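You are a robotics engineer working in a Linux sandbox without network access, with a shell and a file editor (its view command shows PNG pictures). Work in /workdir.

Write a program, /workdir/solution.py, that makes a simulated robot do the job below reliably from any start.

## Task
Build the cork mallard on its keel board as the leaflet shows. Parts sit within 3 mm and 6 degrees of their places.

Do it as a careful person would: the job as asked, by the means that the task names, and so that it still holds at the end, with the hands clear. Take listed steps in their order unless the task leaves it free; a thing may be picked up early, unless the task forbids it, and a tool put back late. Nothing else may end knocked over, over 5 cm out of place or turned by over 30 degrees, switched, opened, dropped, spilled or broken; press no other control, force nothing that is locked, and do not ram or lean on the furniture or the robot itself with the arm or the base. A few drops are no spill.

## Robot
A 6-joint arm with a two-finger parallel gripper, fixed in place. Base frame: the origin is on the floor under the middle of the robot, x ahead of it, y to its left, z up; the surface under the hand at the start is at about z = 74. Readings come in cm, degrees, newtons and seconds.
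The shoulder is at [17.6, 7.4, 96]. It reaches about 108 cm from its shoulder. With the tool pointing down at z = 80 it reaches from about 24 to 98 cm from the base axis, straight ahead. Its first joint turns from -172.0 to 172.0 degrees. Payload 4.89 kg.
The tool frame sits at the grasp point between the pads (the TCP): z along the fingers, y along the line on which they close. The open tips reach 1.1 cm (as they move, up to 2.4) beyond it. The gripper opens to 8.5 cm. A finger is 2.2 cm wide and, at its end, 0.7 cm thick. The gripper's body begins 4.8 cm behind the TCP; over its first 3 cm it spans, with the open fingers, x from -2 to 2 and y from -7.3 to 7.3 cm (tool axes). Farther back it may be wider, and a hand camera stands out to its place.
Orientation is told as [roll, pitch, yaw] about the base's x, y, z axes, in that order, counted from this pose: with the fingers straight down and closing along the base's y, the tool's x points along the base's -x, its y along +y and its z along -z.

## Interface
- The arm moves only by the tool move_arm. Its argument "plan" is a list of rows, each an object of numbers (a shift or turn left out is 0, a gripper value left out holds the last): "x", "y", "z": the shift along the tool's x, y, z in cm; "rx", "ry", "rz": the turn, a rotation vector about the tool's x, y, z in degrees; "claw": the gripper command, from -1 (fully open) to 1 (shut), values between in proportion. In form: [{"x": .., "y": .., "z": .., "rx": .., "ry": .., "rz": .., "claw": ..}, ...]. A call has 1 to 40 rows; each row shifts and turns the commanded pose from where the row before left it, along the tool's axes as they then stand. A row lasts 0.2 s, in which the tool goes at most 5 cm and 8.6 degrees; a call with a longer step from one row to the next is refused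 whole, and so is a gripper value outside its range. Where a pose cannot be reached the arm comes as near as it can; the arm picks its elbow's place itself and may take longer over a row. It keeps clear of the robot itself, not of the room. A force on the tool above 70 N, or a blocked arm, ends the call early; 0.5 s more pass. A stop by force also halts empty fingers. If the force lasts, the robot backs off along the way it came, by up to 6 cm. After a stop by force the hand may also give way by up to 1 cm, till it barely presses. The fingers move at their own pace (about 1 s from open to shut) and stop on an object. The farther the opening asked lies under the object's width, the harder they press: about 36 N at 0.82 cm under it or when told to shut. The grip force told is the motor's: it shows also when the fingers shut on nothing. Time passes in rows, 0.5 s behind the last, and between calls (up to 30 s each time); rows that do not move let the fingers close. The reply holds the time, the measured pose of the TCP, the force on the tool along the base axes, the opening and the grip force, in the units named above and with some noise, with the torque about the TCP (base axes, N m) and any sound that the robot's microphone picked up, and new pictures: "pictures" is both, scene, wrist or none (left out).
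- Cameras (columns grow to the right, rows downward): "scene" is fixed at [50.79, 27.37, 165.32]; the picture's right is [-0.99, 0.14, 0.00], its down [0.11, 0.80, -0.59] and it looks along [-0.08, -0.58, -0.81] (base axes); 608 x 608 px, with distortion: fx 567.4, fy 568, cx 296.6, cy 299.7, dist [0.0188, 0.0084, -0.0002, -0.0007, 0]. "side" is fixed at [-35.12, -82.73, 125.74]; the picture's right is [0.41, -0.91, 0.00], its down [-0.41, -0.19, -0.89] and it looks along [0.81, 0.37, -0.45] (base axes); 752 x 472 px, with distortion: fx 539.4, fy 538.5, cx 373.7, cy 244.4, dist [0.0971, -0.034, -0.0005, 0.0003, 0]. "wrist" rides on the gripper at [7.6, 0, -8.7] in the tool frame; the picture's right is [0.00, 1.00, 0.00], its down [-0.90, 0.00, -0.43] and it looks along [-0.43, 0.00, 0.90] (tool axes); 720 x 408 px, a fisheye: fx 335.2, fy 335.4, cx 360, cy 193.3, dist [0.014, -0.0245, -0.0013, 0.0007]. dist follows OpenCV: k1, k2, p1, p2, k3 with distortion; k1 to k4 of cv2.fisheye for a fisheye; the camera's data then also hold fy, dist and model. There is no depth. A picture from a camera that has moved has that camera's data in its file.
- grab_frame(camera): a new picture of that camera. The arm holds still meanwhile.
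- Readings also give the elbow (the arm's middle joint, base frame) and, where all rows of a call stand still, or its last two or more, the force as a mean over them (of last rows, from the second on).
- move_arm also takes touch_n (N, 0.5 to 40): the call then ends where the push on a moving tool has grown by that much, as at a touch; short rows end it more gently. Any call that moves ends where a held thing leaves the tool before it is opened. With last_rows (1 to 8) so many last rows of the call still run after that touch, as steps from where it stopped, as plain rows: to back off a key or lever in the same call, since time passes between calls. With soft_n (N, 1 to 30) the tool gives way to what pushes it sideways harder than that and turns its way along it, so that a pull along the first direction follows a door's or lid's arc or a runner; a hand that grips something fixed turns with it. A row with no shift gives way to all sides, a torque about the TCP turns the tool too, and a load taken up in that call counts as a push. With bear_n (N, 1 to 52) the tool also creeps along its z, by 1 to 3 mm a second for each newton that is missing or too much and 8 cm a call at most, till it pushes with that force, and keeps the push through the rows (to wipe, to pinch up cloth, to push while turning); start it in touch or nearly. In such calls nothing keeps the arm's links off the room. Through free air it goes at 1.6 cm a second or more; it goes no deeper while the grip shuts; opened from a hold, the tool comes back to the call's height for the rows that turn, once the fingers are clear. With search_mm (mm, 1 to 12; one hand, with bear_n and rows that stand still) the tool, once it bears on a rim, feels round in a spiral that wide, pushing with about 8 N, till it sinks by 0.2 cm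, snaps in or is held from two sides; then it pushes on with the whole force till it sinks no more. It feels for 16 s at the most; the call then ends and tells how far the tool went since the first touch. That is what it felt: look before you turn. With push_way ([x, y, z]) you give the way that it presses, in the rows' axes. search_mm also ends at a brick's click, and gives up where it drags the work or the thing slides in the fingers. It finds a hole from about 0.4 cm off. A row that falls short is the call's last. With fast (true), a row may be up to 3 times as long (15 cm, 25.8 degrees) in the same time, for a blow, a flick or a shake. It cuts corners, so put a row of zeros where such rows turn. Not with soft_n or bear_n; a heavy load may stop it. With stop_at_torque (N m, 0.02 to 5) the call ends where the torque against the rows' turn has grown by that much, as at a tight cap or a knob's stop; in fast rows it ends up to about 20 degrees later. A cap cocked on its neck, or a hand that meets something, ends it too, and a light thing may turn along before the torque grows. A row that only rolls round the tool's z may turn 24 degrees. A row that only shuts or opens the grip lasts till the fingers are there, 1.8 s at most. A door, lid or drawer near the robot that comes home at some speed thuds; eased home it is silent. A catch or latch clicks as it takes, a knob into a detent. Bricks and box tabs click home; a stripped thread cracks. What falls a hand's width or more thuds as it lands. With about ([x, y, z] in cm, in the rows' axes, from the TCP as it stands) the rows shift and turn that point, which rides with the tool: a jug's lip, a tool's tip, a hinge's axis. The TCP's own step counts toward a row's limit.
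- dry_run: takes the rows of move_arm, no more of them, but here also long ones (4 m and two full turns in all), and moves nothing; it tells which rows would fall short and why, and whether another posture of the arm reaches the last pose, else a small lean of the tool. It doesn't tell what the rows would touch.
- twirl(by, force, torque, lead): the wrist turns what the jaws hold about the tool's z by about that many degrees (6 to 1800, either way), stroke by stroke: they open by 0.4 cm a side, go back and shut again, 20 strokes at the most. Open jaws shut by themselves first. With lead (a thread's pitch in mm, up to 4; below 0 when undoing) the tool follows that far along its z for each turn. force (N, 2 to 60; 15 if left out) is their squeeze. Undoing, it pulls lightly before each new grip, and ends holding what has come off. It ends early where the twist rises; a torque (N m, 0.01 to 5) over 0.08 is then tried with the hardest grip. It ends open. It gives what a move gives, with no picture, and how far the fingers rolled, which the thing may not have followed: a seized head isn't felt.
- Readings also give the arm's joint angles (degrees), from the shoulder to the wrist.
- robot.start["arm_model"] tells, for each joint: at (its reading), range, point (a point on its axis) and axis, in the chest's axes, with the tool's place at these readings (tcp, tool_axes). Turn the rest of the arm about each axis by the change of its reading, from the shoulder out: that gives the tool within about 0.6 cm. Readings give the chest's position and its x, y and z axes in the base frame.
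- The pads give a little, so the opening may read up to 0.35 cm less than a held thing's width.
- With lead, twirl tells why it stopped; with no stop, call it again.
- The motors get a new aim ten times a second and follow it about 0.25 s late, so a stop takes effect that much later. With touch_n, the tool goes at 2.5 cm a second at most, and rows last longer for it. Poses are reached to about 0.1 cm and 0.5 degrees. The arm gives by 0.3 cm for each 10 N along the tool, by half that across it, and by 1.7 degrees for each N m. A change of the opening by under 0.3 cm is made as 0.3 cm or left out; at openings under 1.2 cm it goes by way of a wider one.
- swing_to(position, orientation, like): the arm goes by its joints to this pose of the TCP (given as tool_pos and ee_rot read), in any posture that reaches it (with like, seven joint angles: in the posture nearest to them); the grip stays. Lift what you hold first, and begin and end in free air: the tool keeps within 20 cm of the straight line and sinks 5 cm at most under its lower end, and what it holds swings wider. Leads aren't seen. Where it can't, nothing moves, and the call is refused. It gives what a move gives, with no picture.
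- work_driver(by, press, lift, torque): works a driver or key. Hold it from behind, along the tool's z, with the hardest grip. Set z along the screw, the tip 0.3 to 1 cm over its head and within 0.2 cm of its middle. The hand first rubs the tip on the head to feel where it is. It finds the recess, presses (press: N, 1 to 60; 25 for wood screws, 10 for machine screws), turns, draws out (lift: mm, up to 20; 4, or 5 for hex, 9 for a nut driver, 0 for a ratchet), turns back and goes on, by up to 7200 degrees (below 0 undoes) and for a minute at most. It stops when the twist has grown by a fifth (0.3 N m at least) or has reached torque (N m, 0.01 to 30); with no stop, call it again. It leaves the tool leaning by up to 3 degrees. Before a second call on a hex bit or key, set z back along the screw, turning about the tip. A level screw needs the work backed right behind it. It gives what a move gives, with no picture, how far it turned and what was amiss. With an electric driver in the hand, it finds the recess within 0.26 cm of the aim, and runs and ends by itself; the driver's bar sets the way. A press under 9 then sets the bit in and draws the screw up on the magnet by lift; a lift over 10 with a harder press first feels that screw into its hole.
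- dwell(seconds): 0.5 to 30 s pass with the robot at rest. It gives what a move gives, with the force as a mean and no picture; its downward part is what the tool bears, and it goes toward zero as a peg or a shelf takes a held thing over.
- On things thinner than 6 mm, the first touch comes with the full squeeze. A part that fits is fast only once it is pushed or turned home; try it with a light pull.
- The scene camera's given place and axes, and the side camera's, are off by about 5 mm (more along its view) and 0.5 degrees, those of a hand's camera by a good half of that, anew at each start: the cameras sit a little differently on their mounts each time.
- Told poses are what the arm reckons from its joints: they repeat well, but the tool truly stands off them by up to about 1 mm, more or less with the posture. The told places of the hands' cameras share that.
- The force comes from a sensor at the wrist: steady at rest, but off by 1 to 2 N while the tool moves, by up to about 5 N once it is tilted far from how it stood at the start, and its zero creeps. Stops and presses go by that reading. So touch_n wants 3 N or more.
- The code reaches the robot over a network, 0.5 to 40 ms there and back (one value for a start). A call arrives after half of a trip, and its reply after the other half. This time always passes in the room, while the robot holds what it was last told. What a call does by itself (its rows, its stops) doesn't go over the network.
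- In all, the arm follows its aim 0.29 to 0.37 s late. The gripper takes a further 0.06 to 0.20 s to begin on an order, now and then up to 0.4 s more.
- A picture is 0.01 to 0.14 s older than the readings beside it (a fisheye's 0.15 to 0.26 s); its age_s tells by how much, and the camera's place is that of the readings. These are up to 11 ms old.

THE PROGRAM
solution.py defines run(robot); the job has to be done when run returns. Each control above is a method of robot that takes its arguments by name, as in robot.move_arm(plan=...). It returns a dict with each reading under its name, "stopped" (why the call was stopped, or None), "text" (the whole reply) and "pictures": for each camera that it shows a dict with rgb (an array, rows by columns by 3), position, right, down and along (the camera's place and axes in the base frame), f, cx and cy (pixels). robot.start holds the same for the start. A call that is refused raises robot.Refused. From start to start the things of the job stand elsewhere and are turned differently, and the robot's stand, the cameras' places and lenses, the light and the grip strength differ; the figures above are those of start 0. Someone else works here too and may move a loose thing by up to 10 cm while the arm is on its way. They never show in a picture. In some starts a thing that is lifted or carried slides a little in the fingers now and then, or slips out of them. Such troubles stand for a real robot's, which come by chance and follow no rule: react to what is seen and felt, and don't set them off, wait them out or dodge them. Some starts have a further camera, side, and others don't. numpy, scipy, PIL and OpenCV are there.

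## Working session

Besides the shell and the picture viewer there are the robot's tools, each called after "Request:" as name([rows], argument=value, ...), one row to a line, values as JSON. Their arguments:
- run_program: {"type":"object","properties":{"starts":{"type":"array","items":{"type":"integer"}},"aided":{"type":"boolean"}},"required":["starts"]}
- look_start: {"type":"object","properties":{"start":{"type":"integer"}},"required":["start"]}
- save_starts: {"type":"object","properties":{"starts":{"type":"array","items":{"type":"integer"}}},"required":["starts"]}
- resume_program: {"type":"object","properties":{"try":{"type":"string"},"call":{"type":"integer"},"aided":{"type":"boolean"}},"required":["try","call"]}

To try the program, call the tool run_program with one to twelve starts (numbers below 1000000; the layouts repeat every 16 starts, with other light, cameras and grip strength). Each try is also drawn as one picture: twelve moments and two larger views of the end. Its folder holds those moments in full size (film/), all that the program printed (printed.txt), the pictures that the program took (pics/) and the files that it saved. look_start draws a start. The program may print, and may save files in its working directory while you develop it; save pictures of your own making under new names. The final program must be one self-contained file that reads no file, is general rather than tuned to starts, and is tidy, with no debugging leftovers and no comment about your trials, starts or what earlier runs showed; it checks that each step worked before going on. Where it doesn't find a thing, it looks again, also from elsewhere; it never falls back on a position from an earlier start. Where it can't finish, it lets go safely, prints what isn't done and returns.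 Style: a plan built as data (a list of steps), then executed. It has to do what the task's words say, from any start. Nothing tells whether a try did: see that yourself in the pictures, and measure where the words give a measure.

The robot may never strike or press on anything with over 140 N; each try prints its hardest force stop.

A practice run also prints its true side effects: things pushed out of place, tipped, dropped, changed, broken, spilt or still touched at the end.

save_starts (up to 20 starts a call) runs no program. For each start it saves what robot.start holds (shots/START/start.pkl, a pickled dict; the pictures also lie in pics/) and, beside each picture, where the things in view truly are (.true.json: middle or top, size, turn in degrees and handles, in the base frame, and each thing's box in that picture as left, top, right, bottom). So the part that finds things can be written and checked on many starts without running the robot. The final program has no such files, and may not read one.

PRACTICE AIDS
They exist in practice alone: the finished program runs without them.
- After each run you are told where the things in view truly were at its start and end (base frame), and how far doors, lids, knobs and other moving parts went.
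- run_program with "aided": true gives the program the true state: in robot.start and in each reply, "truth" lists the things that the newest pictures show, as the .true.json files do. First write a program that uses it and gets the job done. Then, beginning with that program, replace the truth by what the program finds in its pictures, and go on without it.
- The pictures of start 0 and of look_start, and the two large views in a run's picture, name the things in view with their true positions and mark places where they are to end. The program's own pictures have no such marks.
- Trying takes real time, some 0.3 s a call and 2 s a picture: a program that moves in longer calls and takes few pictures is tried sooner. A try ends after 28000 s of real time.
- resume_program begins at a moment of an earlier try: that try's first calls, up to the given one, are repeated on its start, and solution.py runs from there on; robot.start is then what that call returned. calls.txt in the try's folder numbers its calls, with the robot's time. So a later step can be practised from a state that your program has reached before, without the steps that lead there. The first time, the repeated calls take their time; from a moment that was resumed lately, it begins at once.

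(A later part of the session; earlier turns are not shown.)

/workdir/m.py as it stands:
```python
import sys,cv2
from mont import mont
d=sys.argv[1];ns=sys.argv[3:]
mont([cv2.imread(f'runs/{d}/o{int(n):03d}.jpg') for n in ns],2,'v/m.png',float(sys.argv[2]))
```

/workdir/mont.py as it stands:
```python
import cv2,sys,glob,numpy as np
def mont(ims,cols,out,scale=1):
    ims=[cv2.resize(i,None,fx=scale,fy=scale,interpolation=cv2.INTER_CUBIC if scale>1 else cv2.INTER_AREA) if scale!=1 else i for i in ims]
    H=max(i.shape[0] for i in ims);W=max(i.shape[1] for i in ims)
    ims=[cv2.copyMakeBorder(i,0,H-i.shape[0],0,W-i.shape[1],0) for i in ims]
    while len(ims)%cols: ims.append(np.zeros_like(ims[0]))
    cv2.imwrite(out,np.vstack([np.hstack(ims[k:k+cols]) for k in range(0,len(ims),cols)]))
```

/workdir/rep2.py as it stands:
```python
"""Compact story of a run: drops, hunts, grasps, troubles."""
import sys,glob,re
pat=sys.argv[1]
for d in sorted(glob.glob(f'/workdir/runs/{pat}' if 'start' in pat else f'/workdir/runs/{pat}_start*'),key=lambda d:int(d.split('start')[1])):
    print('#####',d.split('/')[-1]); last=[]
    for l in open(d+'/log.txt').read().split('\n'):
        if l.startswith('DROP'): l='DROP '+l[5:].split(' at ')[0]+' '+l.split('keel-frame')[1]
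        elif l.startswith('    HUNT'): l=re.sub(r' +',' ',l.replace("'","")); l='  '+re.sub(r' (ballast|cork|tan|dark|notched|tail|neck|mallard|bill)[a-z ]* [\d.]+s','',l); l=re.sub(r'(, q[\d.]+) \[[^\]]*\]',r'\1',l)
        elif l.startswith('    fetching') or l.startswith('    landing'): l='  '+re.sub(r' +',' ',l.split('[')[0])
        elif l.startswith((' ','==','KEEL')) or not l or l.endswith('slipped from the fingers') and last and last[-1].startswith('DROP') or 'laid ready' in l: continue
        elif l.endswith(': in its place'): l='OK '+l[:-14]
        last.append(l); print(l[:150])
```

Request:
run_program(starts=[112,113,114,115,116,117,118,119,120,121,122,123])

```text
start 112: the program ran to its end; ended at 468 s after 246 calls; force stops 0; side effects: none; picture: runs/039_start112/film.png
truly, at the start (base frame, cm): ballast weight middle [62.9, -28.4, 74.7], turned -105.0 degrees; ballast weight middle [37.1, -39.1, 74.7], turned 10.0 degrees; tan cork ring middle [17.7, -57.4, 74.9], turned -135.0 degrees; dark cork ring middle [79.8, -26.0, 74.9], turned -133.0 degrees; notched cork ring middle [33.2, -72.1, 74.9], turned 154.0 degrees; tail board middle [47.0, -31.0, 75.5], turned -7.0 degrees; cork back middle [64.0, -13.1, 75.8], turned -127.0 degrees; neck collar middle [71.0, -42.5, 74.4], turned 29.0 degrees; mallard head middle [68.5, -50.8, 76.9], turned 54.0 degrees; bill middle [55.8, -62.7, 74.9], turned -140.0 degrees
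truly, at the end (base frame, cm): ballast weight middle [51.5, -46.1, 78.9], turned 103.0 degrees; ballast weight middle [55.1, -42.5, 78.9], turned 23.0 degrees; tan cork ring middle [53.0, -44.5, 79.1], turned -135.0 degrees; dark cork ring middle [53.0, -44.5, 80.8], turned -135.0 degrees; notched cork ring middle [53.0, -44.6, 82.5], turned -135.0 degrees; tail board middle [61.0, -36.6, 83.9], turned -135.0 degrees; cork back middle [53.0, -44.6, 85.2], turned -135.0 degrees; neck collar middle [47.5, -50.0, 84.7], turned -46.0 degrees; mallard head middle [47.1, -50.5, 88.1], turned -135.0 degrees; bill middle [44.2, -53.3, 88.6], turned -135.0 degrees; keel board middle [53.0, -44.5, 80.9], turned -135.0 degrees; leaflet middle [76.8, -66.6, 87.3], turned -139.0 degrees
The mallard is built.

start 113: the program ran to its end; ended at 486 s after 251 calls; force stops 0; side effects: none; picture: runs/039_start113/film.png
truly, at the start (base frame, cm): ballast weight middle [81.6, -41.8, 74.7], turned 101.0 degrees; ballast weight middle [72.5, -44.8, 74.7], turned 148.0 degrees; tan cork ring middle [27.1, -61.5, 74.9], turned -135.0 degrees; dark cork ring middle [81.8, -27.4, 74.9], turned -137.0 degrees; notched cork ring middle [38.3, -78.0, 74.9], turned -148.0 degrees; tail board middle [44.2, -41.0, 75.5], turned 120.0 degrees; cork back middle [71.1, -13.3, 75.8], turned 17.0 degrees; neck collar middle [61.3, -28.1, 74.4], turned 136.0 degrees; mallard head middle [63.4, -61.9, 76.9], turned 66.0 degrees; bill middle [68.3, -55.2, 74.9], turned -78.0 degrees
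truly, at the end (base frame, cm): ballast weight middle [58.7, -46.0, 78.9], turned 97.0 degrees; ballast weight middle [55.1, -49.6, 78.9], turned -5.0 degrees; tan cork ring middle [56.5, -48.0, 79.1], turned -135.0 degrees; dark cork ring middle [56.6, -48.0, 80.8], turned -135.0 degrees; notched cork ring middle [56.6, -48.0, 82.5], turned -135.0 degrees; tail board middle [64.6, -40.1, 83.9], turned -135.0 degrees; cork back middle [56.6, -48.0, 85.2], turned -135.0 degrees; neck collar middle [51.0, -53.5, 84.7], turned 135.0 degrees; mallard head middle [50.7, -54.0, 88.1], turned -135.0 degrees; bill middle [47.8, -56.8, 88.6], turned -135.0 degrees; keel board middle [56.6, -48.0, 80.9], turned -135.0 degrees; leaflet middle [82.5, -68.1, 87.3], turned -138.0 degrees
The mallard is built.

start 114: the program ran to its end; ended at 580 s after 288 calls; force stops 0; side effects: none; picture: runs/039_start114/film.png
truly, at the start (base frame, cm): ballast weight middle [43.7, -63.4, 74.7], turned -137.0 degrees; ballast weight middle [39.5, -56.5, 74.7], turned 44.0 degrees; tan cork ring middle [21.2, -64.6, 74.9], turned -132.0 degrees; dark cork ring middle [86.0, -34.6, 74.9], turned 122.0 degrees; notched cork ring middle [30.7, -77.7, 74.9], turned -133.0 degrees; tail board middle [44.0, -42.4, 75.5], turned -19.0 degrees; cork back middle [68.7, -18.2, 75.8], turned -128.0 degrees; neck collar middle [65.7, -56.3, 74.4], turned 130.0 degrees; mallard head middle [51.2, -68.2, 76.9], turned 171.0 degrees; bill middle [74.8, -48.5, 74.9], turned 97.0 degrees; keel board middle [56.6, -48.1, 80.9], turned -135.0 degrees
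truly, at the end (base frame, cm): ballast weight middle [58.7, -46.1, 78.9], turned -106.0 degrees; ballast weight middle [55.1, -49.5, 78.9], turned -135.0 degrees; tan cork ring middle [56.6, -48.1, 79.1], turned -135.0 degrees; dark cork ring middle [56.6, -48.1, 80.8], turned -135.0 degrees; notched cork ring middle [56.6, -48.1, 82.5], turned -135.0 degrees; tail board middle [64.6, -40.1, 83.9], turned -135.0 degrees; cork back middle [56.6, -48.1, 85.2], turned -135.0 degrees; neck collar middle [51.1, -53.5, 84.7], turned 45.0 degrees; mallard head middle [50.7, -54.0, 88.1], turned -136.0 degrees; bill middle [47.8, -56.8, 88.6], turned -136.0 degrees; keel board middle [56.6, -48.1, 80.9], turned -135.0 degrees; leaflet middle [75.1, -74.4, 87.3], turned -133.0 degrees
The mallard is built.

start 115: the program ran to its end; ended at 632 s after 306 calls; force stops 0; side effects: none; picture: runs/039_start115/film.png
truly, at the start (base frame, cm): ballast weight middle [43.7, -47.0, 74.7], turned -104.0 degrees; ballast weight middle [68.7, -51.8, 74.7], turned 109.0 degrees; tan cork ring middle [25.9, -59.8, 74.9], turned -126.0 degrees; dark cork ring middle [84.6, -24.8, 74.9], turned -127.0 degrees; notched cork ring middle [38.3, -68.7, 74.9], turned -136.0 degrees; tail board middle [46.3, -31.5, 75.5], turned 38.0 degrees; cork back middle [74.8, -12.2, 75.8], turned -137.0 degrees; neck collar middle [75.2, -46.5, 74.4], turned 107.0 degrees; mallard head middle [55.7, -67.9, 76.9], turned -7.0 degrees; bill middle [89.7, -37.7, 74.9], turned -9.0 degrees
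truly, at the end (base frame, cm): ballast weight middle [62.1, -42.6, 78.9], turned -39.0 degrees; ballast weight middle [58.7, -46.0, 78.9], turned -125.0 degrees; tan cork ring middle [60.1, -44.5, 79.1], turned -135.0 degrees; dark cork ring middle [60.2, -44.5, 80.8], turned -135.0 degrees; notched cork ring middle [60.2, -44.5, 82.5], turned -135.0 degrees; tail board middle [68.1, -36.5, 83.9], turned -135.0 degrees; cork back middle [60.1, -44.6, 85.2], turned -135.0 degrees; neck collar middle [54.6, -50.0, 84.7], turned 44.0 degrees; mallard head middle [54.3, -50.5, 88.1], turned -135.0 degrees; bill middle [51.3, -53.3, 88.6], turned -136.0 degrees; keel board middle [60.2, -44.5, 80.9], turned -135.0 degrees; leaflet middle [89.7, -59.8, 87.3], turned -134.0 degrees
The mallard is built.

start 116: the program ran to its end; ended at 505 s after 264 calls; force stops 0; side effects: none; picture: runs/039_start116/film.png
truly, at the start (base frame, cm): ballast weight middle [48.7, -36.9, 74.7], turned 160.0 degrees; ballast weight middle [48.4, -49.4, 74.7], turned 169.0 degrees; tan cork ring middle [20.1, -69.9, 74.9], turned -133.0 degrees; dark cork ring middle [72.6, -37.8, 74.9], turned -136.0 degrees; notched cork ring middle [32.4, -86.5, 74.9], turned 50.0 degrees; tail board middle [41.7, -56.1, 75.5], turned -129.0 degrees; cork back middle [62.3, -22.6, 75.8], turned 64.0 degrees; neck collar middle [70.1, -61.4, 74.4], turned -126.0 degrees; mallard head middle [51.3, -74.9, 76.9], turned 80.0 degrees; bill middle [64.8, -67.9, 74.9], turned -116.0 degrees
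truly, at the end (base frame, cm): ballast weight middle [55.1, -56.6, 78.9], turned 174.0 degrees; ballast weight middle [51.5, -60.2, 78.9], turned 64.0 degrees; tan cork ring middle [53.0, -58.6, 79.1], turned -135.0 degrees; dark cork ring middle [53.1, -58.6, 80.8], turned -135.0 degrees; notched cork ring middle [53.0, -58.7, 82.5], turned -135.0 degrees; tail board middle [61.1, -50.7, 83.9], turned -135.0 degrees; cork back middle [53.0, -58.6, 85.2], turned -135.0 degrees; neck collar middle [47.5, -64.1, 84.7], turned -135.0 degrees; mallard head middle [47.1, -64.6, 88.1], turned -135.0 degrees; bill middle [44.2, -67.4, 88.6], turned -135.0 degrees; keel board middle [53.1, -58.6, 80.9], turned -135.0 degrees; leaflet middle [65.0, -89.0, 87.3], turned -133.0 degrees
The mallard is built.

start 117: the program ran to its end; ended at 552 s after 282 calls; force stops 0; side effects: none; picture: runs/039_start117/film.png
truly, at the start (base frame, cm): ballast weight middle [67.0, -61.4, 74.7], turned 57.0 degrees; ballast weight middle [48.4, -32.8, 74.7], turned -177.0 degrees; tan cork ring middle [24.7, -61.3, 74.9], turned -134.0 degrees; dark cork ring middle [83.3, -27.8, 74.9], turned -127.0 degrees; notched cork ring middle [40.9, -72.3, 74.9], turned -144.0 degrees; tail board middle [40.1, -45.6, 75.5], turned 152.0 degrees; cork back middle [71.9, -16.6, 75.8], turned -141.0 degrees; neck collar middle [47.4, -42.6, 74.4], turned 126.0 degrees; mallard head middle [57.4, -85.4, 76.9], turned -2.0 degrees; bill middle [70.2, -48.5, 74.9], turned 68.0 degrees
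truly, at the end (base frame, cm): ballast weight middle [55.1, -49.6, 78.9], turned -80.0 degrees; ballast weight middle [58.6, -46.0, 78.9], turned 178.0 degrees; tan cork ring middle [56.6, -48.0, 79.1], turned -135.0 degrees; dark cork ring middle [56.6, -48.1, 80.8], turned -135.0 degrees; notched cork ring middle [56.6, -48.1, 82.5], turned -135.0 degrees; tail board middle [64.6, -40.1, 83.9], turned -135.0 degrees; cork back middle [56.7, -48.0, 85.2], turned -135.0 degrees; neck collar middle [51.1, -53.5, 84.7], turned 46.0 degrees; mallard head middle [50.7, -54.1, 88.1], turned -135.0 degrees; bill middle [47.8, -56.9, 88.6], turned -135.0 degrees; keel board middle [56.6, -48.0, 80.9], turned -135.0 degrees; leaflet middle [80.9, -70.2, 87.3], turned -130.0 degrees
The mallard is built.

start 118: the program ran to its end; ended at 496 s after 264 calls; force stops 0; side effects: none; picture: runs/039_start118/film.png
truly, at the start (base frame, cm): ballast weight middle [69.3, -15.8, 74.7], turned 137.0 degrees; ballast weight middle [75.2, -60.6, 74.7], turned 177.0 degrees; tan cork ring middle [37.9, -58.6, 74.9], turned 39.0 degrees; dark cork ring middle [96.6, -25.0, 74.9], turned -153.0 degrees; notched cork ring middle [51.4, -81.4, 74.9], turned 1.0 degrees; tail board middle [54.4, -31.3, 75.5], turned -131.0 degrees; cork back middle [85.6, -5.7, 75.8], turned -126.0 degrees; neck collar middle [71.7, -24.7, 74.4], turned -145.0 degrees; mallard head middle [61.7, -65.0, 76.9], turned 117.0 degrees; bill middle [78.0, -47.6, 74.9], turned -119.0 degrees
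truly, at the end (base frame, cm): ballast weight middle [69.2, -42.5, 78.9], turned 118.0 degrees; ballast weight middle [65.7, -46.1, 78.9], turned 163.0 degrees; tan cork ring middle [67.2, -44.5, 79.1], turned -135.0 degrees; dark cork ring middle [67.2, -44.5, 80.8], turned -135.0 degrees; notched cork ring middle [67.3, -44.5, 82.5], turned -135.0 degrees; tail board middle [75.1, -36.4, 83.9], turned -135.0 degrees; cork back middle [67.2, -44.5, 85.2], turned -135.0 degrees; neck collar middle [61.7, -50.0, 84.7], turned -134.0 degrees; mallard head middle [61.4, -50.5, 88.1], turned -135.0 degrees; bill middle [58.5, -53.3, 88.6], turned -135.0 degrees; keel board middle [67.2, -44.5, 80.9], turned -135.0 degrees; leaflet middle [90.4, -66.9, 87.3], turned -131.0 degrees
The mallard is built.

start 119: the program ran to its end; ended at 491 s after 260 calls; force stops 0; side effects: none; picture: runs/039_start119/film.png
truly, at the start (base frame, cm): ballast weight middle [61.7, -56.1, 74.7], turned 93.0 degrees; ballast weight middle [28.0, -45.2, 74.7], turned 35.0 degrees; tan cork ring middle [24.6, -61.6, 74.9], turned -134.0 degrees; dark cork ring middle [89.8, -30.5, 74.9], turned -47.0 degrees; notched cork ring middle [35.4, -70.5, 74.9], turned -131.0 degrees; tail board middle [39.8, -40.2, 75.5], turned 43.0 degrees; cork back middle [63.1, -23.9, 75.8], turned -133.0 degrees; neck collar middle [49.7, -36.6, 74.4], turned -164.0 degrees; mallard head middle [55.6, -68.2, 76.9], turned 114.0 degrees; bill middle [78.1, -42.8, 74.9], turned -21.0 degrees
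truly, at the end (base frame, cm): ballast weight middle [55.1, -49.6, 78.9], turned 16.0 degrees; ballast weight middle [58.6, -46.1, 78.9], turned 35.0 degrees; tan cork ring middle [56.5, -48.0, 79.1], turned -135.0 degrees; dark cork ring middle [56.6, -48.0, 80.8], turned -135.0 degrees; notched cork ring middle [56.5, -48.0, 82.5], turned -135.0 degrees; tail board middle [64.5, -40.0, 83.9], turned -134.0 degrees; cork back middle [56.6, -48.0, 85.2], turned -135.0 degrees; neck collar middle [51.0, -53.5, 84.7], turned 135.0 degrees; mallard head middle [50.7, -54.0, 88.1], turned -135.0 degrees; bill middle [47.8, -56.8, 88.6], turned -135.0 degrees; keel board middle [56.6, -48.0, 80.9], turned -135.0 degrees; leaflet middle [78.3, -70.4, 87.3], turned -140.0 degrees
The mallard is built.

start 120: the program ran to its end; ended at 489 s after 267 calls; force stops 0; side effects: none; picture: runs/039_start120/film.png
truly, at the start (base frame, cm): ballast weight middle [44.7, -33.0, 74.7], turned -141.0 degrees; ballast weight middle [52.7, -31.8, 74.7], turned 105.0 degrees; tan cork ring middle [19.1, -60.4, 74.9], turned -126.0 degrees; dark cork ring middle [76.3, -25.6, 74.9], turned -138.0 degrees; notched cork ring middle [33.4, -67.7, 74.9], turned -135.0 degrees; tail board middle [33.8, -45.8, 75.5], turned 126.0 degrees; cork back middle [62.2, -16.4, 75.8], turned -150.0 degrees; neck collar middle [41.0, -43.8, 74.4], turned -35.0 degrees; mallard head middle [47.9, -71.5, 76.9], turned -97.0 degrees; bill middle [55.2, -56.3, 74.9], turned -128.0 degrees; keel board middle [53.0, -44.5, 80.9], turned -135.0 degrees
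truly, at the end (base frame, cm): ballast weight middle [51.6, -46.0, 78.9], turned 21.0 degrees; ballast weight middle [55.1, -42.5, 78.9], turned 29.0 degrees; tan cork ring middle [53.1, -44.6, 79.1], turned -135.0 degrees; dark cork ring middle [53.1, -44.5, 80.8], turned -135.0 degrees; notched cork ring middle [53.1, -44.5, 82.5], turned -135.0 degrees; tail board middle [61.1, -36.6, 83.9], turned -135.0 degrees; cork back middle [53.0, -44.5, 85.2], turned -135.0 degrees; neck collar middle [47.6, -50.0, 84.7], turned 45.0 degrees; mallard head middle [47.2, -50.5, 88.1], turned -135.0 degrees; bill middle [44.2, -53.3, 88.6], turned -135.0 degrees; keel board middle [53.1, -44.5, 80.9], turned -135.0 degrees; leaflet middle [76.9, -59.7, 87.3], turned -127.0 degrees
The mallard is built.

start 121: the program ran to its end; ended at 495 s after 263 calls; force stops 0; side effects: none; picture: runs/039_start121/film.png
truly, at the start (base frame, cm): ballast weight middle [43.4, -71.1, 74.7], turned 129.0 degrees; ballast weight middle [65.1, -47.1, 74.7], turned -40.0 degrees; tan cork ring middle [14.9, -68.2, 74.9], turned -135.0 degrees; dark cork ring middle [78.8, -36.4, 74.9], turned -166.0 degrees; notched cork ring middle [37.6, -93.5, 74.9], turned 130.0 degrees; tail board middle [33.6, -48.4, 75.5], turned -17.0 degrees; cork back middle [62.9, -20.9, 75.8], turned 23.0 degrees; neck collar middle [40.9, -43.5, 74.4], turned 18.0 degrees; mallard head middle [47.0, -78.6, 76.9], turned -143.0 degrees; bill middle [62.7, -65.3, 74.9], turned 44.0 degrees; keel board middle [49.5, -55.2, 80.9], turned -135.0 degrees
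truly, at the end (base frame, cm): ballast weight middle [48.1, -56.8, 78.9], turned 140.0 degrees; tan cork ring middle [49.6, -55.2, 79.1], turned -135.0 degrees; dark cork ring middle [49.6, -55.2, 80.8], turned -135.0 degrees; notched cork ring middle [49.5, -55.2, 82.5], turned -135.0 degrees; tail board middle [57.6, -47.2, 83.9], turned -135.0 degrees; cork back middle [49.6, -55.1, 85.2], turned -135.0 degrees; neck collar middle [44.1, -60.6, 84.7], turned 45.0 degrees; mallard head middle [43.6, -61.1, 88.1], turned -135.0 degrees; bill middle [40.7, -63.9, 88.6], turned -135.0 degrees; keel board middle [49.6, -55.2, 80.9], turned -135.0 degrees; leaflet middle [78.3, -69.1, 87.3], turned -135.0 degrees
The mallard is built.

start 122: the program ran to its end; ended at 490 s after 265 calls; force stops 0; side effects: none; picture: runs/039_start122/film.png
truly, at the start (base frame, cm): ballast weight middle [44.4, -46.5, 74.7], turned -77.0 degrees; ballast weight middle [46.8, -27.9, 74.7], turned 156.0 degrees; tan cork ring middle [28.4, -57.3, 74.9], turned -136.0 degrees; dark cork ring middle [89.7, -31.8, 74.9], turned -132.0 degrees; notched cork ring middle [42.5, -70.1, 74.9], turned -126.0 degrees; tail board middle [42.3, -40.1, 75.5], turned -136.0 degrees; cork back middle [74.5, -17.9, 75.8], turned -128.0 degrees; neck collar middle [51.2, -34.6, 74.4], turned -126.0 degrees; mallard head middle [60.7, -60.1, 76.9], turned 176.0 degrees; bill middle [60.9, -29.3, 74.9], turned 146.0 degrees
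truly, at the end (base frame, cm): ballast weight middle [58.6, -46.1, 78.9], turned 115.0 degrees; ballast weight middle [62.2, -42.6, 78.9], turned 141.0 degrees; tan cork ring middle [60.1, -44.5, 79.1], turned -135.0 degrees; dark cork ring middle [60.1, -44.5, 80.8], turned -135.0 degrees; notched cork ring middle [60.1, -44.6, 82.5], turned -135.0 degrees; tail board middle [68.1, -36.6, 83.9], turned -135.0 degrees; cork back middle [60.1, -44.6, 85.2], turned -135.0 degrees; neck collar middle [54.6, -50.0, 84.7], turned -44.0 degrees; mallard head middle [54.2, -50.5, 88.1], turned -135.0 degrees; bill middle [51.2, -53.2, 88.6], turned -135.0 degrees; keel board middle [60.1, -44.5, 80.9], turned -135.0 degrees; leaflet middle [82.6, -65.7, 87.3], turned -138.0 degrees
The mallard is built.

start 123: the program ran to its end; ended at 545 s after 287 calls; force stops 0; side effects: none; picture: runs/039_start123/film.png
truly, at the start (base frame, cm): ballast weight middle [47.0, -37.9, 74.7], turned -53.0 degrees; ballast weight middle [52.3, -17.1, 74.7], turned -8.0 degrees; tan cork ring middle [25.9, -52.8, 74.9], turned -141.0 degrees; dark cork ring middle [89.7, -20.3, 74.9], turned 52.0 degrees; notched cork ring middle [40.7, -76.6, 74.9], turned 114.0 degrees; tail board middle [39.9, -33.3, 75.5], turned -165.0 degrees; cork back middle [70.9, -11.0, 75.8], turned -118.0 degrees; neck collar middle [54.7, -25.8, 74.4], turned -117.0 degrees; mallard head middle [59.5, -57.0, 76.9], turned -35.0 degrees; bill middle [70.5, -40.7, 74.9], turned -140.0 degrees
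truly, at the end (base frame, cm): ballast weight middle [55.1, -42.6, 78.9], turned -141.0 degrees; ballast weight middle [58.7, -38.9, 78.9], turned 1.0 degrees; tan cork ring middle [56.6, -41.0, 79.1], turned -135.0 degrees; dark cork ring middle [56.6, -41.0, 80.8], turned -135.0 degrees; notched cork ring middle [56.6, -41.0, 82.5], turned -135.0 degrees; tail board middle [64.6, -32.9, 83.9], turned -135.0 degrees; cork back middle [56.7, -40.9, 85.2], turned -135.0 degrees; neck collar middle [51.1, -46.5, 84.7], turned -136.0 degrees; mallard head middle [50.8, -47.0, 88.1], turned -135.0 degrees; bill middle [47.9, -49.8, 88.6], turned -135.0 degrees; keel board middle [56.6, -41.0, 80.9], turned -135.0 degrees; leaflet middle [79.9, -58.8, 87.3], turned -138.0 degrees
The mallard is built.
```

```bash
cd /workdir; python rep2.py 039 | grep -v "^OK" | cut -c1-220; echo ---; grep -E "^[a-z ]+: " runs/039_start*/log.txt | grep -v "in its place$" ; echo ---; grep -E "^==|refine ballast|in its place" runs/039_start121/log.txt | head -14 | cut -c1-200; ls runs/039_start121 runs/039_start121/film; python m.py 039_start121 0.6 $(grep -E "^    measu" runs/039_start121/log.txt | sed -n '7p;9p' | grep -oE "o[0-9]+$" | tr -d o) $(grep -E "refine (tan|dark) cork ring" runs/039_start121/log.txt | sed -n '2p;4p' | grep -oE "o[0-9]+$" | tr -d o)
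```

```text
##### 039_start112
The mallard is built.
##### 039_start113
The mallard is built.
##### 039_start114
tan cork ring: it slipped from the fingers
   HUNT1 low-0.2 [q0.90 [ 25.25 -68.43 74.77] yaw-138 tilt1, q0.47 yaw36 tilt2] o31
cork back: it slipped from the fingers
   HUNT2 low-0.3 [q0.95 [ 67.79 -21.74 75.57] yaw-130 tilt1, q0.87 yaw-130 tilt180] o75
CHECKED lost 0 moved [-0.  0.  0.] [0. 0. 0.]
The mallard is built.
##### 039_start115
ballast weight: the fingers didn't close on it
   HUNT1 low-0.1 [q0.93 [ 48.56 -43.77 74.57] yaw108 tilt1, q0.93 yaw-73 tilt1] o22
ballast weight: it slipped from the fingers
   HUNT2 low-0.1 [q0.88 [ 48.46 -43.79 74.59] yaw-130 tilt2, q0.87 yaw172 tilt2] o30
CHECKED lost 0 moved [0. 0. 0.] [0. 0. 0.]
ballast weight: it slipped from the fingers
   HUNT3 low-0.1 [q0.88 [ 48.52 -43.79 74.6 ] yaw-172 tilt1, q0.87 yaw-105 tilt1] o42
CHECKED lost 0 moved [0. 0. 0.] [0. 0. 0.]
The mallard is built.
##### 039_start116
   fetching_grasp 0.8s cost0.75 lean0 
   landing 0.6s cost0.85 lean0 
The mallard is built.
##### 039_start117
   fetching_grasp 1.1s cost6.67 lean45 
   fetching_grasp 1.1s cost6.67 lean45 
   landing 0.4s cost4.08 lean45 
   fetching_grasp 0.3s cost0.50 lean0 
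   landing 0.6s cost0.57 lean0 
ballast weight: the fingers didn't close on it
   HUNT1 low-0.1 [q0.92 [ 65.44 -55.9 74.72] yaw-49 tilt1, q0.92 yaw174 tilt1] o20
The mallard is built.
##### 039_start118
   fetching_grasp 0.6s cost2.03 lean9 
   landing 0.6s cost1.36 lean9 
The mallard is built.
##### 039_start119
The mallard is built.
##### 039_start120
   fetching_grasp 0.6s cost4.70 lean8 
   landing 2.1s cost1.09 lean8 
The mallard is built.
##### 039_start121
The mallard is built.
##### 039_start122
dark cork ring: the fingers met something
   HUNT1 low-0.1 [q0.90 [ 93.99 -23.01 74.83] yaw-133 tilt0, q0.77 yaw-134 tilt179] o39
The mallard is built.
##### 039_start123
   fetching_grasp 0.3s cost0.50 lean0 
   landing 0.8s cost0.27 lean0 
The mallard is built.
---
runs/039_start114/log.txt:tan cork ring: it slipped from the fingers
runs/039_start114/log.txt:cork back: it slipped from the fingers
runs/039_start115/log.txt:ballast weight: the fingers didn't close on it
runs/039_start115/log.txt:ballast weight: it slipped from the fingers
runs/039_start115/log.txt:ballast weight: it slipped from the fingers
runs/039_start117/log.txt:ballast weight: the fingers didn't close on it
runs/039_start122/log.txt:dark cork ring: the fingers met something
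---
== ballast weight cpu 12 
    refine ballast weight q0.84 colour0.87 mid[ 13.7  -14.14  -4.2 ] [ 13.7  -14.14  -4.2 ] [0.  0.  4.5] o11
    refine ballast weight q0.79 colour0.85 mid[0.04 0.1  0.  ] [0.04 0.1  0.  ] [ 0.  0. -0.] o16
    refine ballast weight q0.80 colour0.85 mid[0.02 0.1  0.05] [0.01 0.1  0.05] [-0.1  0.1 -0.1] o17
ballast weight: in its place
== ballast weight cpu 13 
    refine ballast weight q0.83 colour0.87 mid[12.36 15.22 -4.2 ] [12.36 15.22 -4.2 ] [  0.    0.  -14.9] o19
    refine ballast weight q0.78 colour0.85 mid[-0.1  -0.07  0.  ] [-0.1  -0.07  0.  ] [ 0.   0.  -0.2] o24
    refine ballast weight q0.78 colour0.85 mid[-0.09 -0.09  0.06] [-0.09 -0.09  0.06] [-0.1 -0.  -0.5] o25
ballast weight: in its place
== tan cork ring cpu 15 
tan cork ring: in its place
== dark cork ring cpu 16 
dark cork ring: in its place
runs/039_start121:
calls.txt
film
film.png
log.txt
o001.jpg
o002.jpg
o003.jpg
o004.jpg
o005.jpg
o006.jpg
o007.jpg
o008.jpg
o009.jpg
o010.jpg
o011.jpg
o012.jpg
o013.jpg
o014.jpg
o015.jpg
o016.jpg
o017.jpg
o018.jpg
o019.jpg
o020.jpg
o021.jpg
o022.jpg
o023.jpg
o024.jpg
o025.jpg
o026.jpg
o027.jpg
o028.jpg
o029.jpg
o030.jpg
o031.jpg
o032.jpg
o033.jpg
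o034.jpg
o035.jpg
o036.jpg
o037.jpg
o038.jpg
o039.jpg
o040.jpg
o041.jpg
o042.jpg
o043.jpg
o044.jpg
o045.jpg
o046.jpg
o047.jpg
o048.jpg
o049.jpg
o050.jpg
o051.jpg
o052.jpg
o053.jpg
o054.jpg
o055.jpg
o056.jpg
o057.jpg
o058.jpg
o059.jpg
o060.jpg
o061.jpg
o062.jpg
o063.jpg
o064.jpg
o065.jpg
o066.jpg
o067.jpg
o068.jpg
o069.jpg
o070.jpg
o071.jpg
o072.jpg
o073.jpg
o074.jpg
o075.jpg
o076.jpg
o077.jpg
o078.jpg
o079.jpg
o080.jpg
o081.jpg
o082.jpg
o083.jpg
o084.jpg
o085.jpg
o086.jpg
o087.jpg
o088.jpg
o089.jpg
o090.jpg
o091.jpg
o092.jpg
o093.jpg
o094.jpg
o095.jpg
o096.jpg
pics
printed.txt
solution.py

runs/039_start121/film:
00_0s.png
01_23s.png
02_62s.png
03_86s.png
04_110s.png
05_141s.png
06_167s.png
07_210s.png
08_261s.png
09_328s.png
10_408s.png
11_495s.png
```

View /workdir/v/m.png

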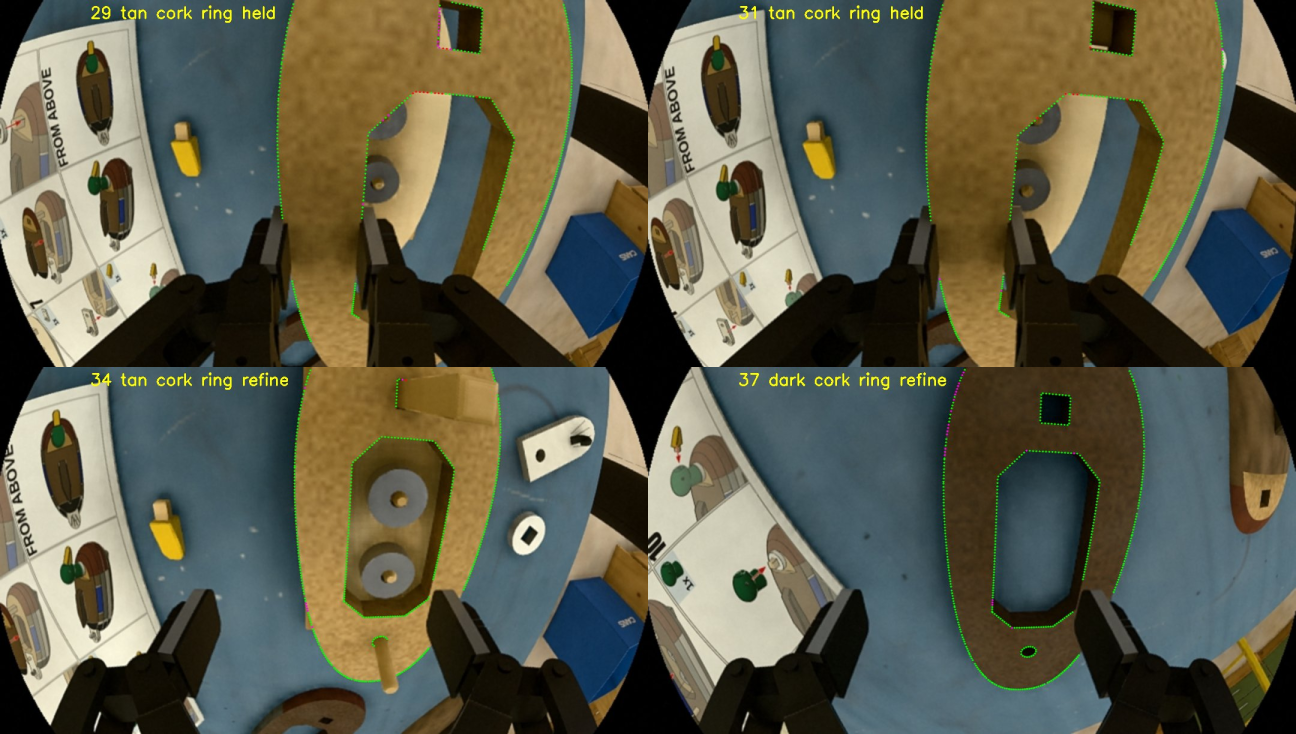

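```bash
cd /workdir; python m.py 039_start121 0.6 $(grep -E "refine (notched cork ring|tail board)" runs/039_start121/log.txt | grep -oE "o[0-9]+$" | tr -d o | sed -n '3p;6p'); cat src/d_find.py src/f_hunt.py
```

```text
# ---------------------------------------------------------------- finding things

CHANCE = np.random.default_rng(0)
CELL = 0.75
MAP = np.stack(np.meshgrid(*[np.arange(-125, 125, CELL)] * 2, indexing="ij"), -1)


def distances_from(cells):
    return cv2.distanceTransform((~cells).astype(np.uint8), cv2.DIST_L2, 5) * CELL


def map_index(points):
    index = np.round((points[..., :2] - MAP[0, 0]) / CELL).astype(int)
    return tuple(np.moveaxis(np.clip(index, 0, len(MAP) - 1), -1, 0))


def cells_of(points):
    cells = np.zeros(MAP.shape[:2], bool)
    cells[map_index(points)] = True
    return cells


def cells_near(point, radius):
    return np.linalg.norm(MAP - point[:2], axis=-1) < radius


def higher_than(thing, others):
    return [other for other in others if other.heights.max() > thing.heights.max()]


class Sight:
    """The colours of a view, less what the hand and the screening things hide."""

    def __init__(self, view, mount, screens):
        self.view = view
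        self.eye = view.camera(mount)[:3, 3]
        self.to_camera = inverse(view.camera(mount))
        self.ceiling = np.zeros(view.labels.shape, np.float32)
        bodies = [apply(thing.place, solid.skin) for thing in screens for solid in thing.kind.shape.solids]
        bodies += [apply(view.tool, solid.skin) for solid in view.hand]
        for body in sorted(bodies, key=lambda points: points[:, 2].max()):
            self.ceiling[view.region(apply(self.to_camera, body))] = body[:, 2].max()

    def labels_at(self, points):
        index = self.view.index(apply(self.to_camera, points))
        return np.where(points[..., 2] > self.ceiling[index], self.view.labels[index], UNSEEN)


class Finder:
    """Seeks things in a set of views: by their colours first, then by their edges."""

    def __init__(self, views, mount, screens=()):
        self.views, self.mount, self.screens = views, mount, screens
        self.sights = [Sight(view, mount, screens) for view in views]

    def colour_map(self, colour, cells, z):
        """For the given cells of the map, in what share of the views that colour shows there at height z."""
        labels = np.array([sight.labels_at(at_height(MAP[cells], z)) for sight in self.sights])
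        shares = np.zeros(cells.shape, np.float32)
        shares[cells] = likeness(colour)[labels].sum(0) / np.maximum((labels != UNSEEN).sum(0), 1)
        return shares

    def table_cells(self, z):
        """The cells of the map that lie on the table top."""
        blue = (self.colour_map("table", np.ones(MAP.shape[:2], bool), z) > 0.6).astype(np.uint8)
        blue = cv2.morphologyEx(blue, cv2.MORPH_OPEN, np.ones((3, 3)))
        count, patches, sizes, _ = cv2.connectedComponentsWithStats(blue)
        cells = np.zeros_like(blue)
        if count > 1:
            largest = patches == 1 + sizes[1:, cv2.CC_STAT_AREA].argmax()
            cv2.fillConvexPoly(cells, cv2.convexHull(cv2.findNonZero(largest.astype(np.uint8))), 1)
        return cells > 0

    def colour_fit(self, kind, places):
        """For each place, how well the part shows in its colours there with other colours round it."""
        shape, count = kind.shape, len(kind.marks)
        marks, corners = apply_each(places, kind.marks), apply_each(places, shape.corners)
        right, seen, spilt, beside = np.zeros((4, len(places)))
        for sight in self.sights:
            labels = sight.labels_at(marks)
            right += kind.credits[np.arange(count), labels].sum(1)
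            seen += (labels != UNSEEN).sum(1)
            line = unit(marks.mean(1) - sight.eye)
            sideways = unit(np.cross(line, EX))
            ways = circle(1, count=14) @ np.stack([sideways, np.cross(line, sideways)], 1)
            outmost = np.take_along_axis(corners, (ways @ np.swapaxes(corners, 1, 2)).argmax(2)[..., None], 1)
            labels = sight.labels_at(outmost + (0.35 + 0.04 * shape.radius) * ways)
            spilt += kind.credits[0, labels].sum(1)
            beside += (labels != UNSEEN).sum(1)
        return right / np.maximum(seen + 2, 0.75 * count) * (1 - 0.7 * (spilt + 0.5) / (beside + 1))

    def seeds(self, kind, cells, level):
        """Spots at that level where the part's main colour gathers."""
        size = int(min((kind.shape.high - kind.shape.low)[:2]) / CELL) | 1
        shares = cv2.blur(self.colour_map(next(iter(kind.colours)), cells, level + kind.marks[:, 2].mean()
                                          - kind.shape.low[2]), (size, size))
        stride = 1 + size // 9
        shares, spots = (shares * cells)[::stride, ::stride].ravel(), MAP[::stride, ::stride].reshape(-1, 2)
        best = np.argsort(-shares)[:900]
        return at_height(spots[best[shares[best] > 0.25]], level)

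    def climb(self, kind, places):
        """Nudge the places, keeping the best each time, till the colours fit."""
        scale = np.array([1, 1, 0, 0, 0, 0]) * (0.35 + 0.05 * kind.shape.radius) + (0, 0, 0, 0, 0, 7)
        for share in (1.0, 1.0, 0.8, 0.6, 0.4, 0.25):
            copies = np.repeat(places, 10, 0)
            nudges = CHANCE.normal(size=(len(copies), 6)) * scale * share
            places = np.concatenate([places, kind.nudged(copies, nudges)])
            places = places[np.argsort(-self.colour_fit(kind, places))[:8]]
        return places[0]

    def refine(self, kind, place, spread, **options):
        """The thing as its edges put it, moving from 'place' about its middle."""
        rough = Thing(kind, place)
        fit = fit_shape(kind.shape, place, self.views, self.mount, spread, pose(rough.middle),
                        higher_than(rough, self.screens), **options)
        return Thing(kind, fit.place, fit.score * float(self.colour_fit(kind, fit.place[None])[0]) ** 0.5)

    def at_seat(self, kind, seat):
        """The part as it shows at its seat: lying level there, unless the pictures clearly tell otherwise."""
        level = self.refine(kind, seat, (0.15, 0.15, 0, 0, 0, 2))
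        free = self.refine(kind, level.place, (0.3, 0.3, 0.3, 2, 2, 3))
        return level if level.quality > 0.75 * free.quality else free

    def search(self, kind, level, cells, most=3):
        """The likeliest finds of a kind standing upright at that level within those cells of the map, best first."""
        seeds = self.seeds(kind, cells, level)
        if not len(seeds):
            return []
        places = pose(seeds) @ (spins(range(0, 360, 15)) @ kind.rests[0])[:, None]
        if len(seeds) > 250:
            best = np.argsort(-np.max([self.colour_fit(kind, row) for row in places[::3]], 0))[:250]
            seeds, places = seeds[best], places[:, best]
        scores = np.array([self.colour_fit(kind, row) for row in places])
        floor = max(0.2, 0.55 * scores.max())
        finds = []
        while len(finds) < most and scores.max() > floor:
            near = np.linalg.norm(seeds - seeds[scores.max(0).argmax()], axis=1) < 1.5 + 0.4 * kind.shape.radius
            start = self.climb(kind, places[:, near].reshape(-1, 4, 4)[np.argsort(-scores[:, near].ravel())[:16]])
            trials = kind.nudged(start, np.outer(kind.doubts, (0, 0, 0, 0, 0, 1)))
            finds.append(best_first([self.refine(kind, trial, (1, 1, 0, 0, 0, 8)) for trial in trials])[0])
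            scores[:, near] = 0
        return best_first(finds)


# ---------------------------------------------------------------- finding a part that has fallen

class Hunt:
    """Seeks a part that may lie any way, in what the views show beyond the things that are known."""

    def __init__(self, kind, views, mount, bench):
        self.kind, self.views, self.mount, self.bench = kind, views, mount, bench
        self.known = bench.standing + [thing for thing in bench.loose if not thing.lost]
        self.table = at_height(MAP[bench.cells | Finder(views, mount).table_cells(bench.top)], bench.top)
        self.cameras = [inverse(view.camera(mount)) for view in views]
        self.gains = [self.gain_picture(view, camera) for view, camera in zip(views, self.cameras)]
        self.relief = bench.relief()

    def gain_picture(self, view, camera):
        """For each pixel, how much better the part explains its colour than what should show there."""
        def region(points):
            return view.region(apply(camera, points))

        own, blue = self.kind.looks[view.labels], likeness("table")[view.labels]
        expected = np.where(region(self.table), blue, np.maximum(own, blue))
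        for thing in self.known:
            within = np.any([region(apply(thing.place, solid.skin)) for solid in thing.kind.shape.solids], 0)
            within = cv2.dilate(within.astype(np.uint8), np.ones((5, 5))) > 0
            looks = np.minimum(thing.kind.looks[view.labels], own + 0.15)
            expected = np.where(within, np.maximum(expected, looks), expected)
        hand = np.any([region(apply(view.tool, solid.skin)) for solid in view.hand], 0)
        return np.where(hand | (view.labels == UNSEEN), 0, own - expected)

    def evidence(self, places):
        """For each place, the gain over the part's faces that show there, less those that would be sunk in the duck,
        and how much of them shows."""
        points, normals = self.kind.shape.facets
        placed = apply_each(places, points)
        gain = -0.3 * len(self.views) * np.sum(placed[..., 2] < self.relief[map_index(placed)] - 0.7, 1)
        area = np.zeros(len(places))
        for view, camera, gains in zip(self.views, self.cameras, self.gains):
            frames = camera @ places
            seen = apply_each(frames, points)
            facing = np.maximum(-np.sum(unit(seen) * (normals @ np.swapaxes(frames[:, :3, :3], 1, 2)), -1), 0)
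            gain += np.sum(facing * gains[view.index(seen)], 1)
            area += facing.sum(1)
        return gain, area

    def above_table(self, places, settled=False):
        """The places, raised out of the table; those that are 'settled' are also lowered onto it."""
        sunk = self.bench.top - apply_each(places, self.kind.shape.corners)[..., 2].min(1)
        return pose(np.outer(np.where(settled, sunk, np.maximum(sunk, 0)), EZ)) @ places

    def scatter(self, cells, count=8000):
        """Random places of the part that meet a spot where something unexplained shows in the views."""
        kind = self.kind
        spots = np.concatenate([at_height(MAP[cells], self.bench.top + z) for z in np.arange(0.7, 18, 1.2)])
        shares = np.mean([gains[view.index(apply(camera, spots))]
                          for view, camera, gains in zip(self.views, self.cameras, self.gains)], 0)
        weights = np.maximum(shares - 0.2, 1e-4) ** 3
        spots = spots[CHANCE.choice(len(spots), count, p=weights / weights.sum())]
        resting = CHANCE.random(count) < 0.4
        at_rest = spins(CHANCE.uniform(0, 360, count)) @ CHANCE.choice(kind.rests, count)
        any_way = pose(turn=Rotation.from_quat(CHANCE.normal(size=(count, 4))).as_rotvec(degrees=True))
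        turns = np.where(resting[:, None, None], at_rest, any_way)
        anchors = apply_each(turns, CHANCE.choice(kind.shape.facets[0], count)[:, None])[:, 0]
        return self.above_table(pose(spots - anchors) @ turns, resting & (spots[:, 2] < self.bench.top + 4))

    def climb(self, places):
        """Nudge each of the best places toward more gain, and weed out the worse ones as it goes."""
        scale = np.repeat((0.35 + 0.08 * self.kind.shape.radius, 10), 3)
        for count, share in ((300, 1), (200, 1), (140, 0.8), (100, 0.6), (70, 0.5), (50, 0.4), (40, 0.3), (30, 0.2)):
            places = places[np.argsort(-self.evidence(places)[0])[:count]]
            for _ in range(2):
                nudges = CHANCE.normal(size=(6, count, 6)) * share * scale
                copies = np.concatenate([places, self.above_table(self.kind.nudged(places, nudges).reshape(-1, 4, 4))])
                best = self.evidence(copies)[0].reshape(7, count).argmax(0)
                places = copies.reshape(7, count, 4, 4)[best, np.arange(count)]
        return places[np.argsort(-self.evidence(places)[0])]

    def lacks_blot(self, place):
        """Whether the part's main colour shows in every view where, at that place, its dark mark should."""
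        labels = [view.labels[view.index(apply(camera @ place, point))] for point in self.kind.blot
                  for view, camera in zip(self.views, self.cameras) if inverse(camera @ place)[2, 3] > point[2]]
        return bool(labels) and self.kind.credits[0, labels].min() > 0.5

    def refine(self, place):
        """The part as its edges put it. It is rather right side up, the more so where it hasn't fallen far."""
        def fit_from(start):
            return fit_shape(shape, start, self.views, self.mount, (1, 1, 1, 8, 8, 8), pose(apply(start, shape.middle)),
                             self.known, (12, 8, 5, 3, 2, 2))

        shape = self.kind.shape
        fit = fit_from(place)
        if self.lacks_blot(fit.place):
            fit = fit_from(fit.place @ pose(shape.solids[0].points.max(0) * EZ, 180 * EX))
        gain, area = self.evidence(fit.place[None])
        shows = float(np.clip(gain[0] / area[0] / 0.4, 0, 1))
        find = Thing(self.kind, fit.place, fit.score * shows ** 0.5)
        if find.tilt > 107:
            find.quality *= 0.96 if find.heights.min() < self.bench.top + 2 else 0.8
        return find

    def search(self, cells, guess=None):
        """The likeliest finds within those cells of the map, best first; it tries more places while none is good."""
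        kind, starts, finds = self.kind, [], []
        flips = kind.nudged(np.eye(4), 180 * np.eye(4, 6, 3)[::-1])
        places = np.concatenate([[guess.place] if guess else np.zeros((0, 4, 4)), self.climb(self.scatter(cells))])
        for place in (places[:, None] @ flips).reshape(-1, 4, 4):
            if (not (kind.reversible and place[2, 2] < 0)
                    and all(mismatch(kind, place, start) > 0.2 * kind.shape.radius for start in starts)):
                starts.append(place)
                finds = best_first([*finds, self.refine(place)])
                if len(finds) >= 24 and finds[0].quality > 0.65:
                    break
        return finds
```

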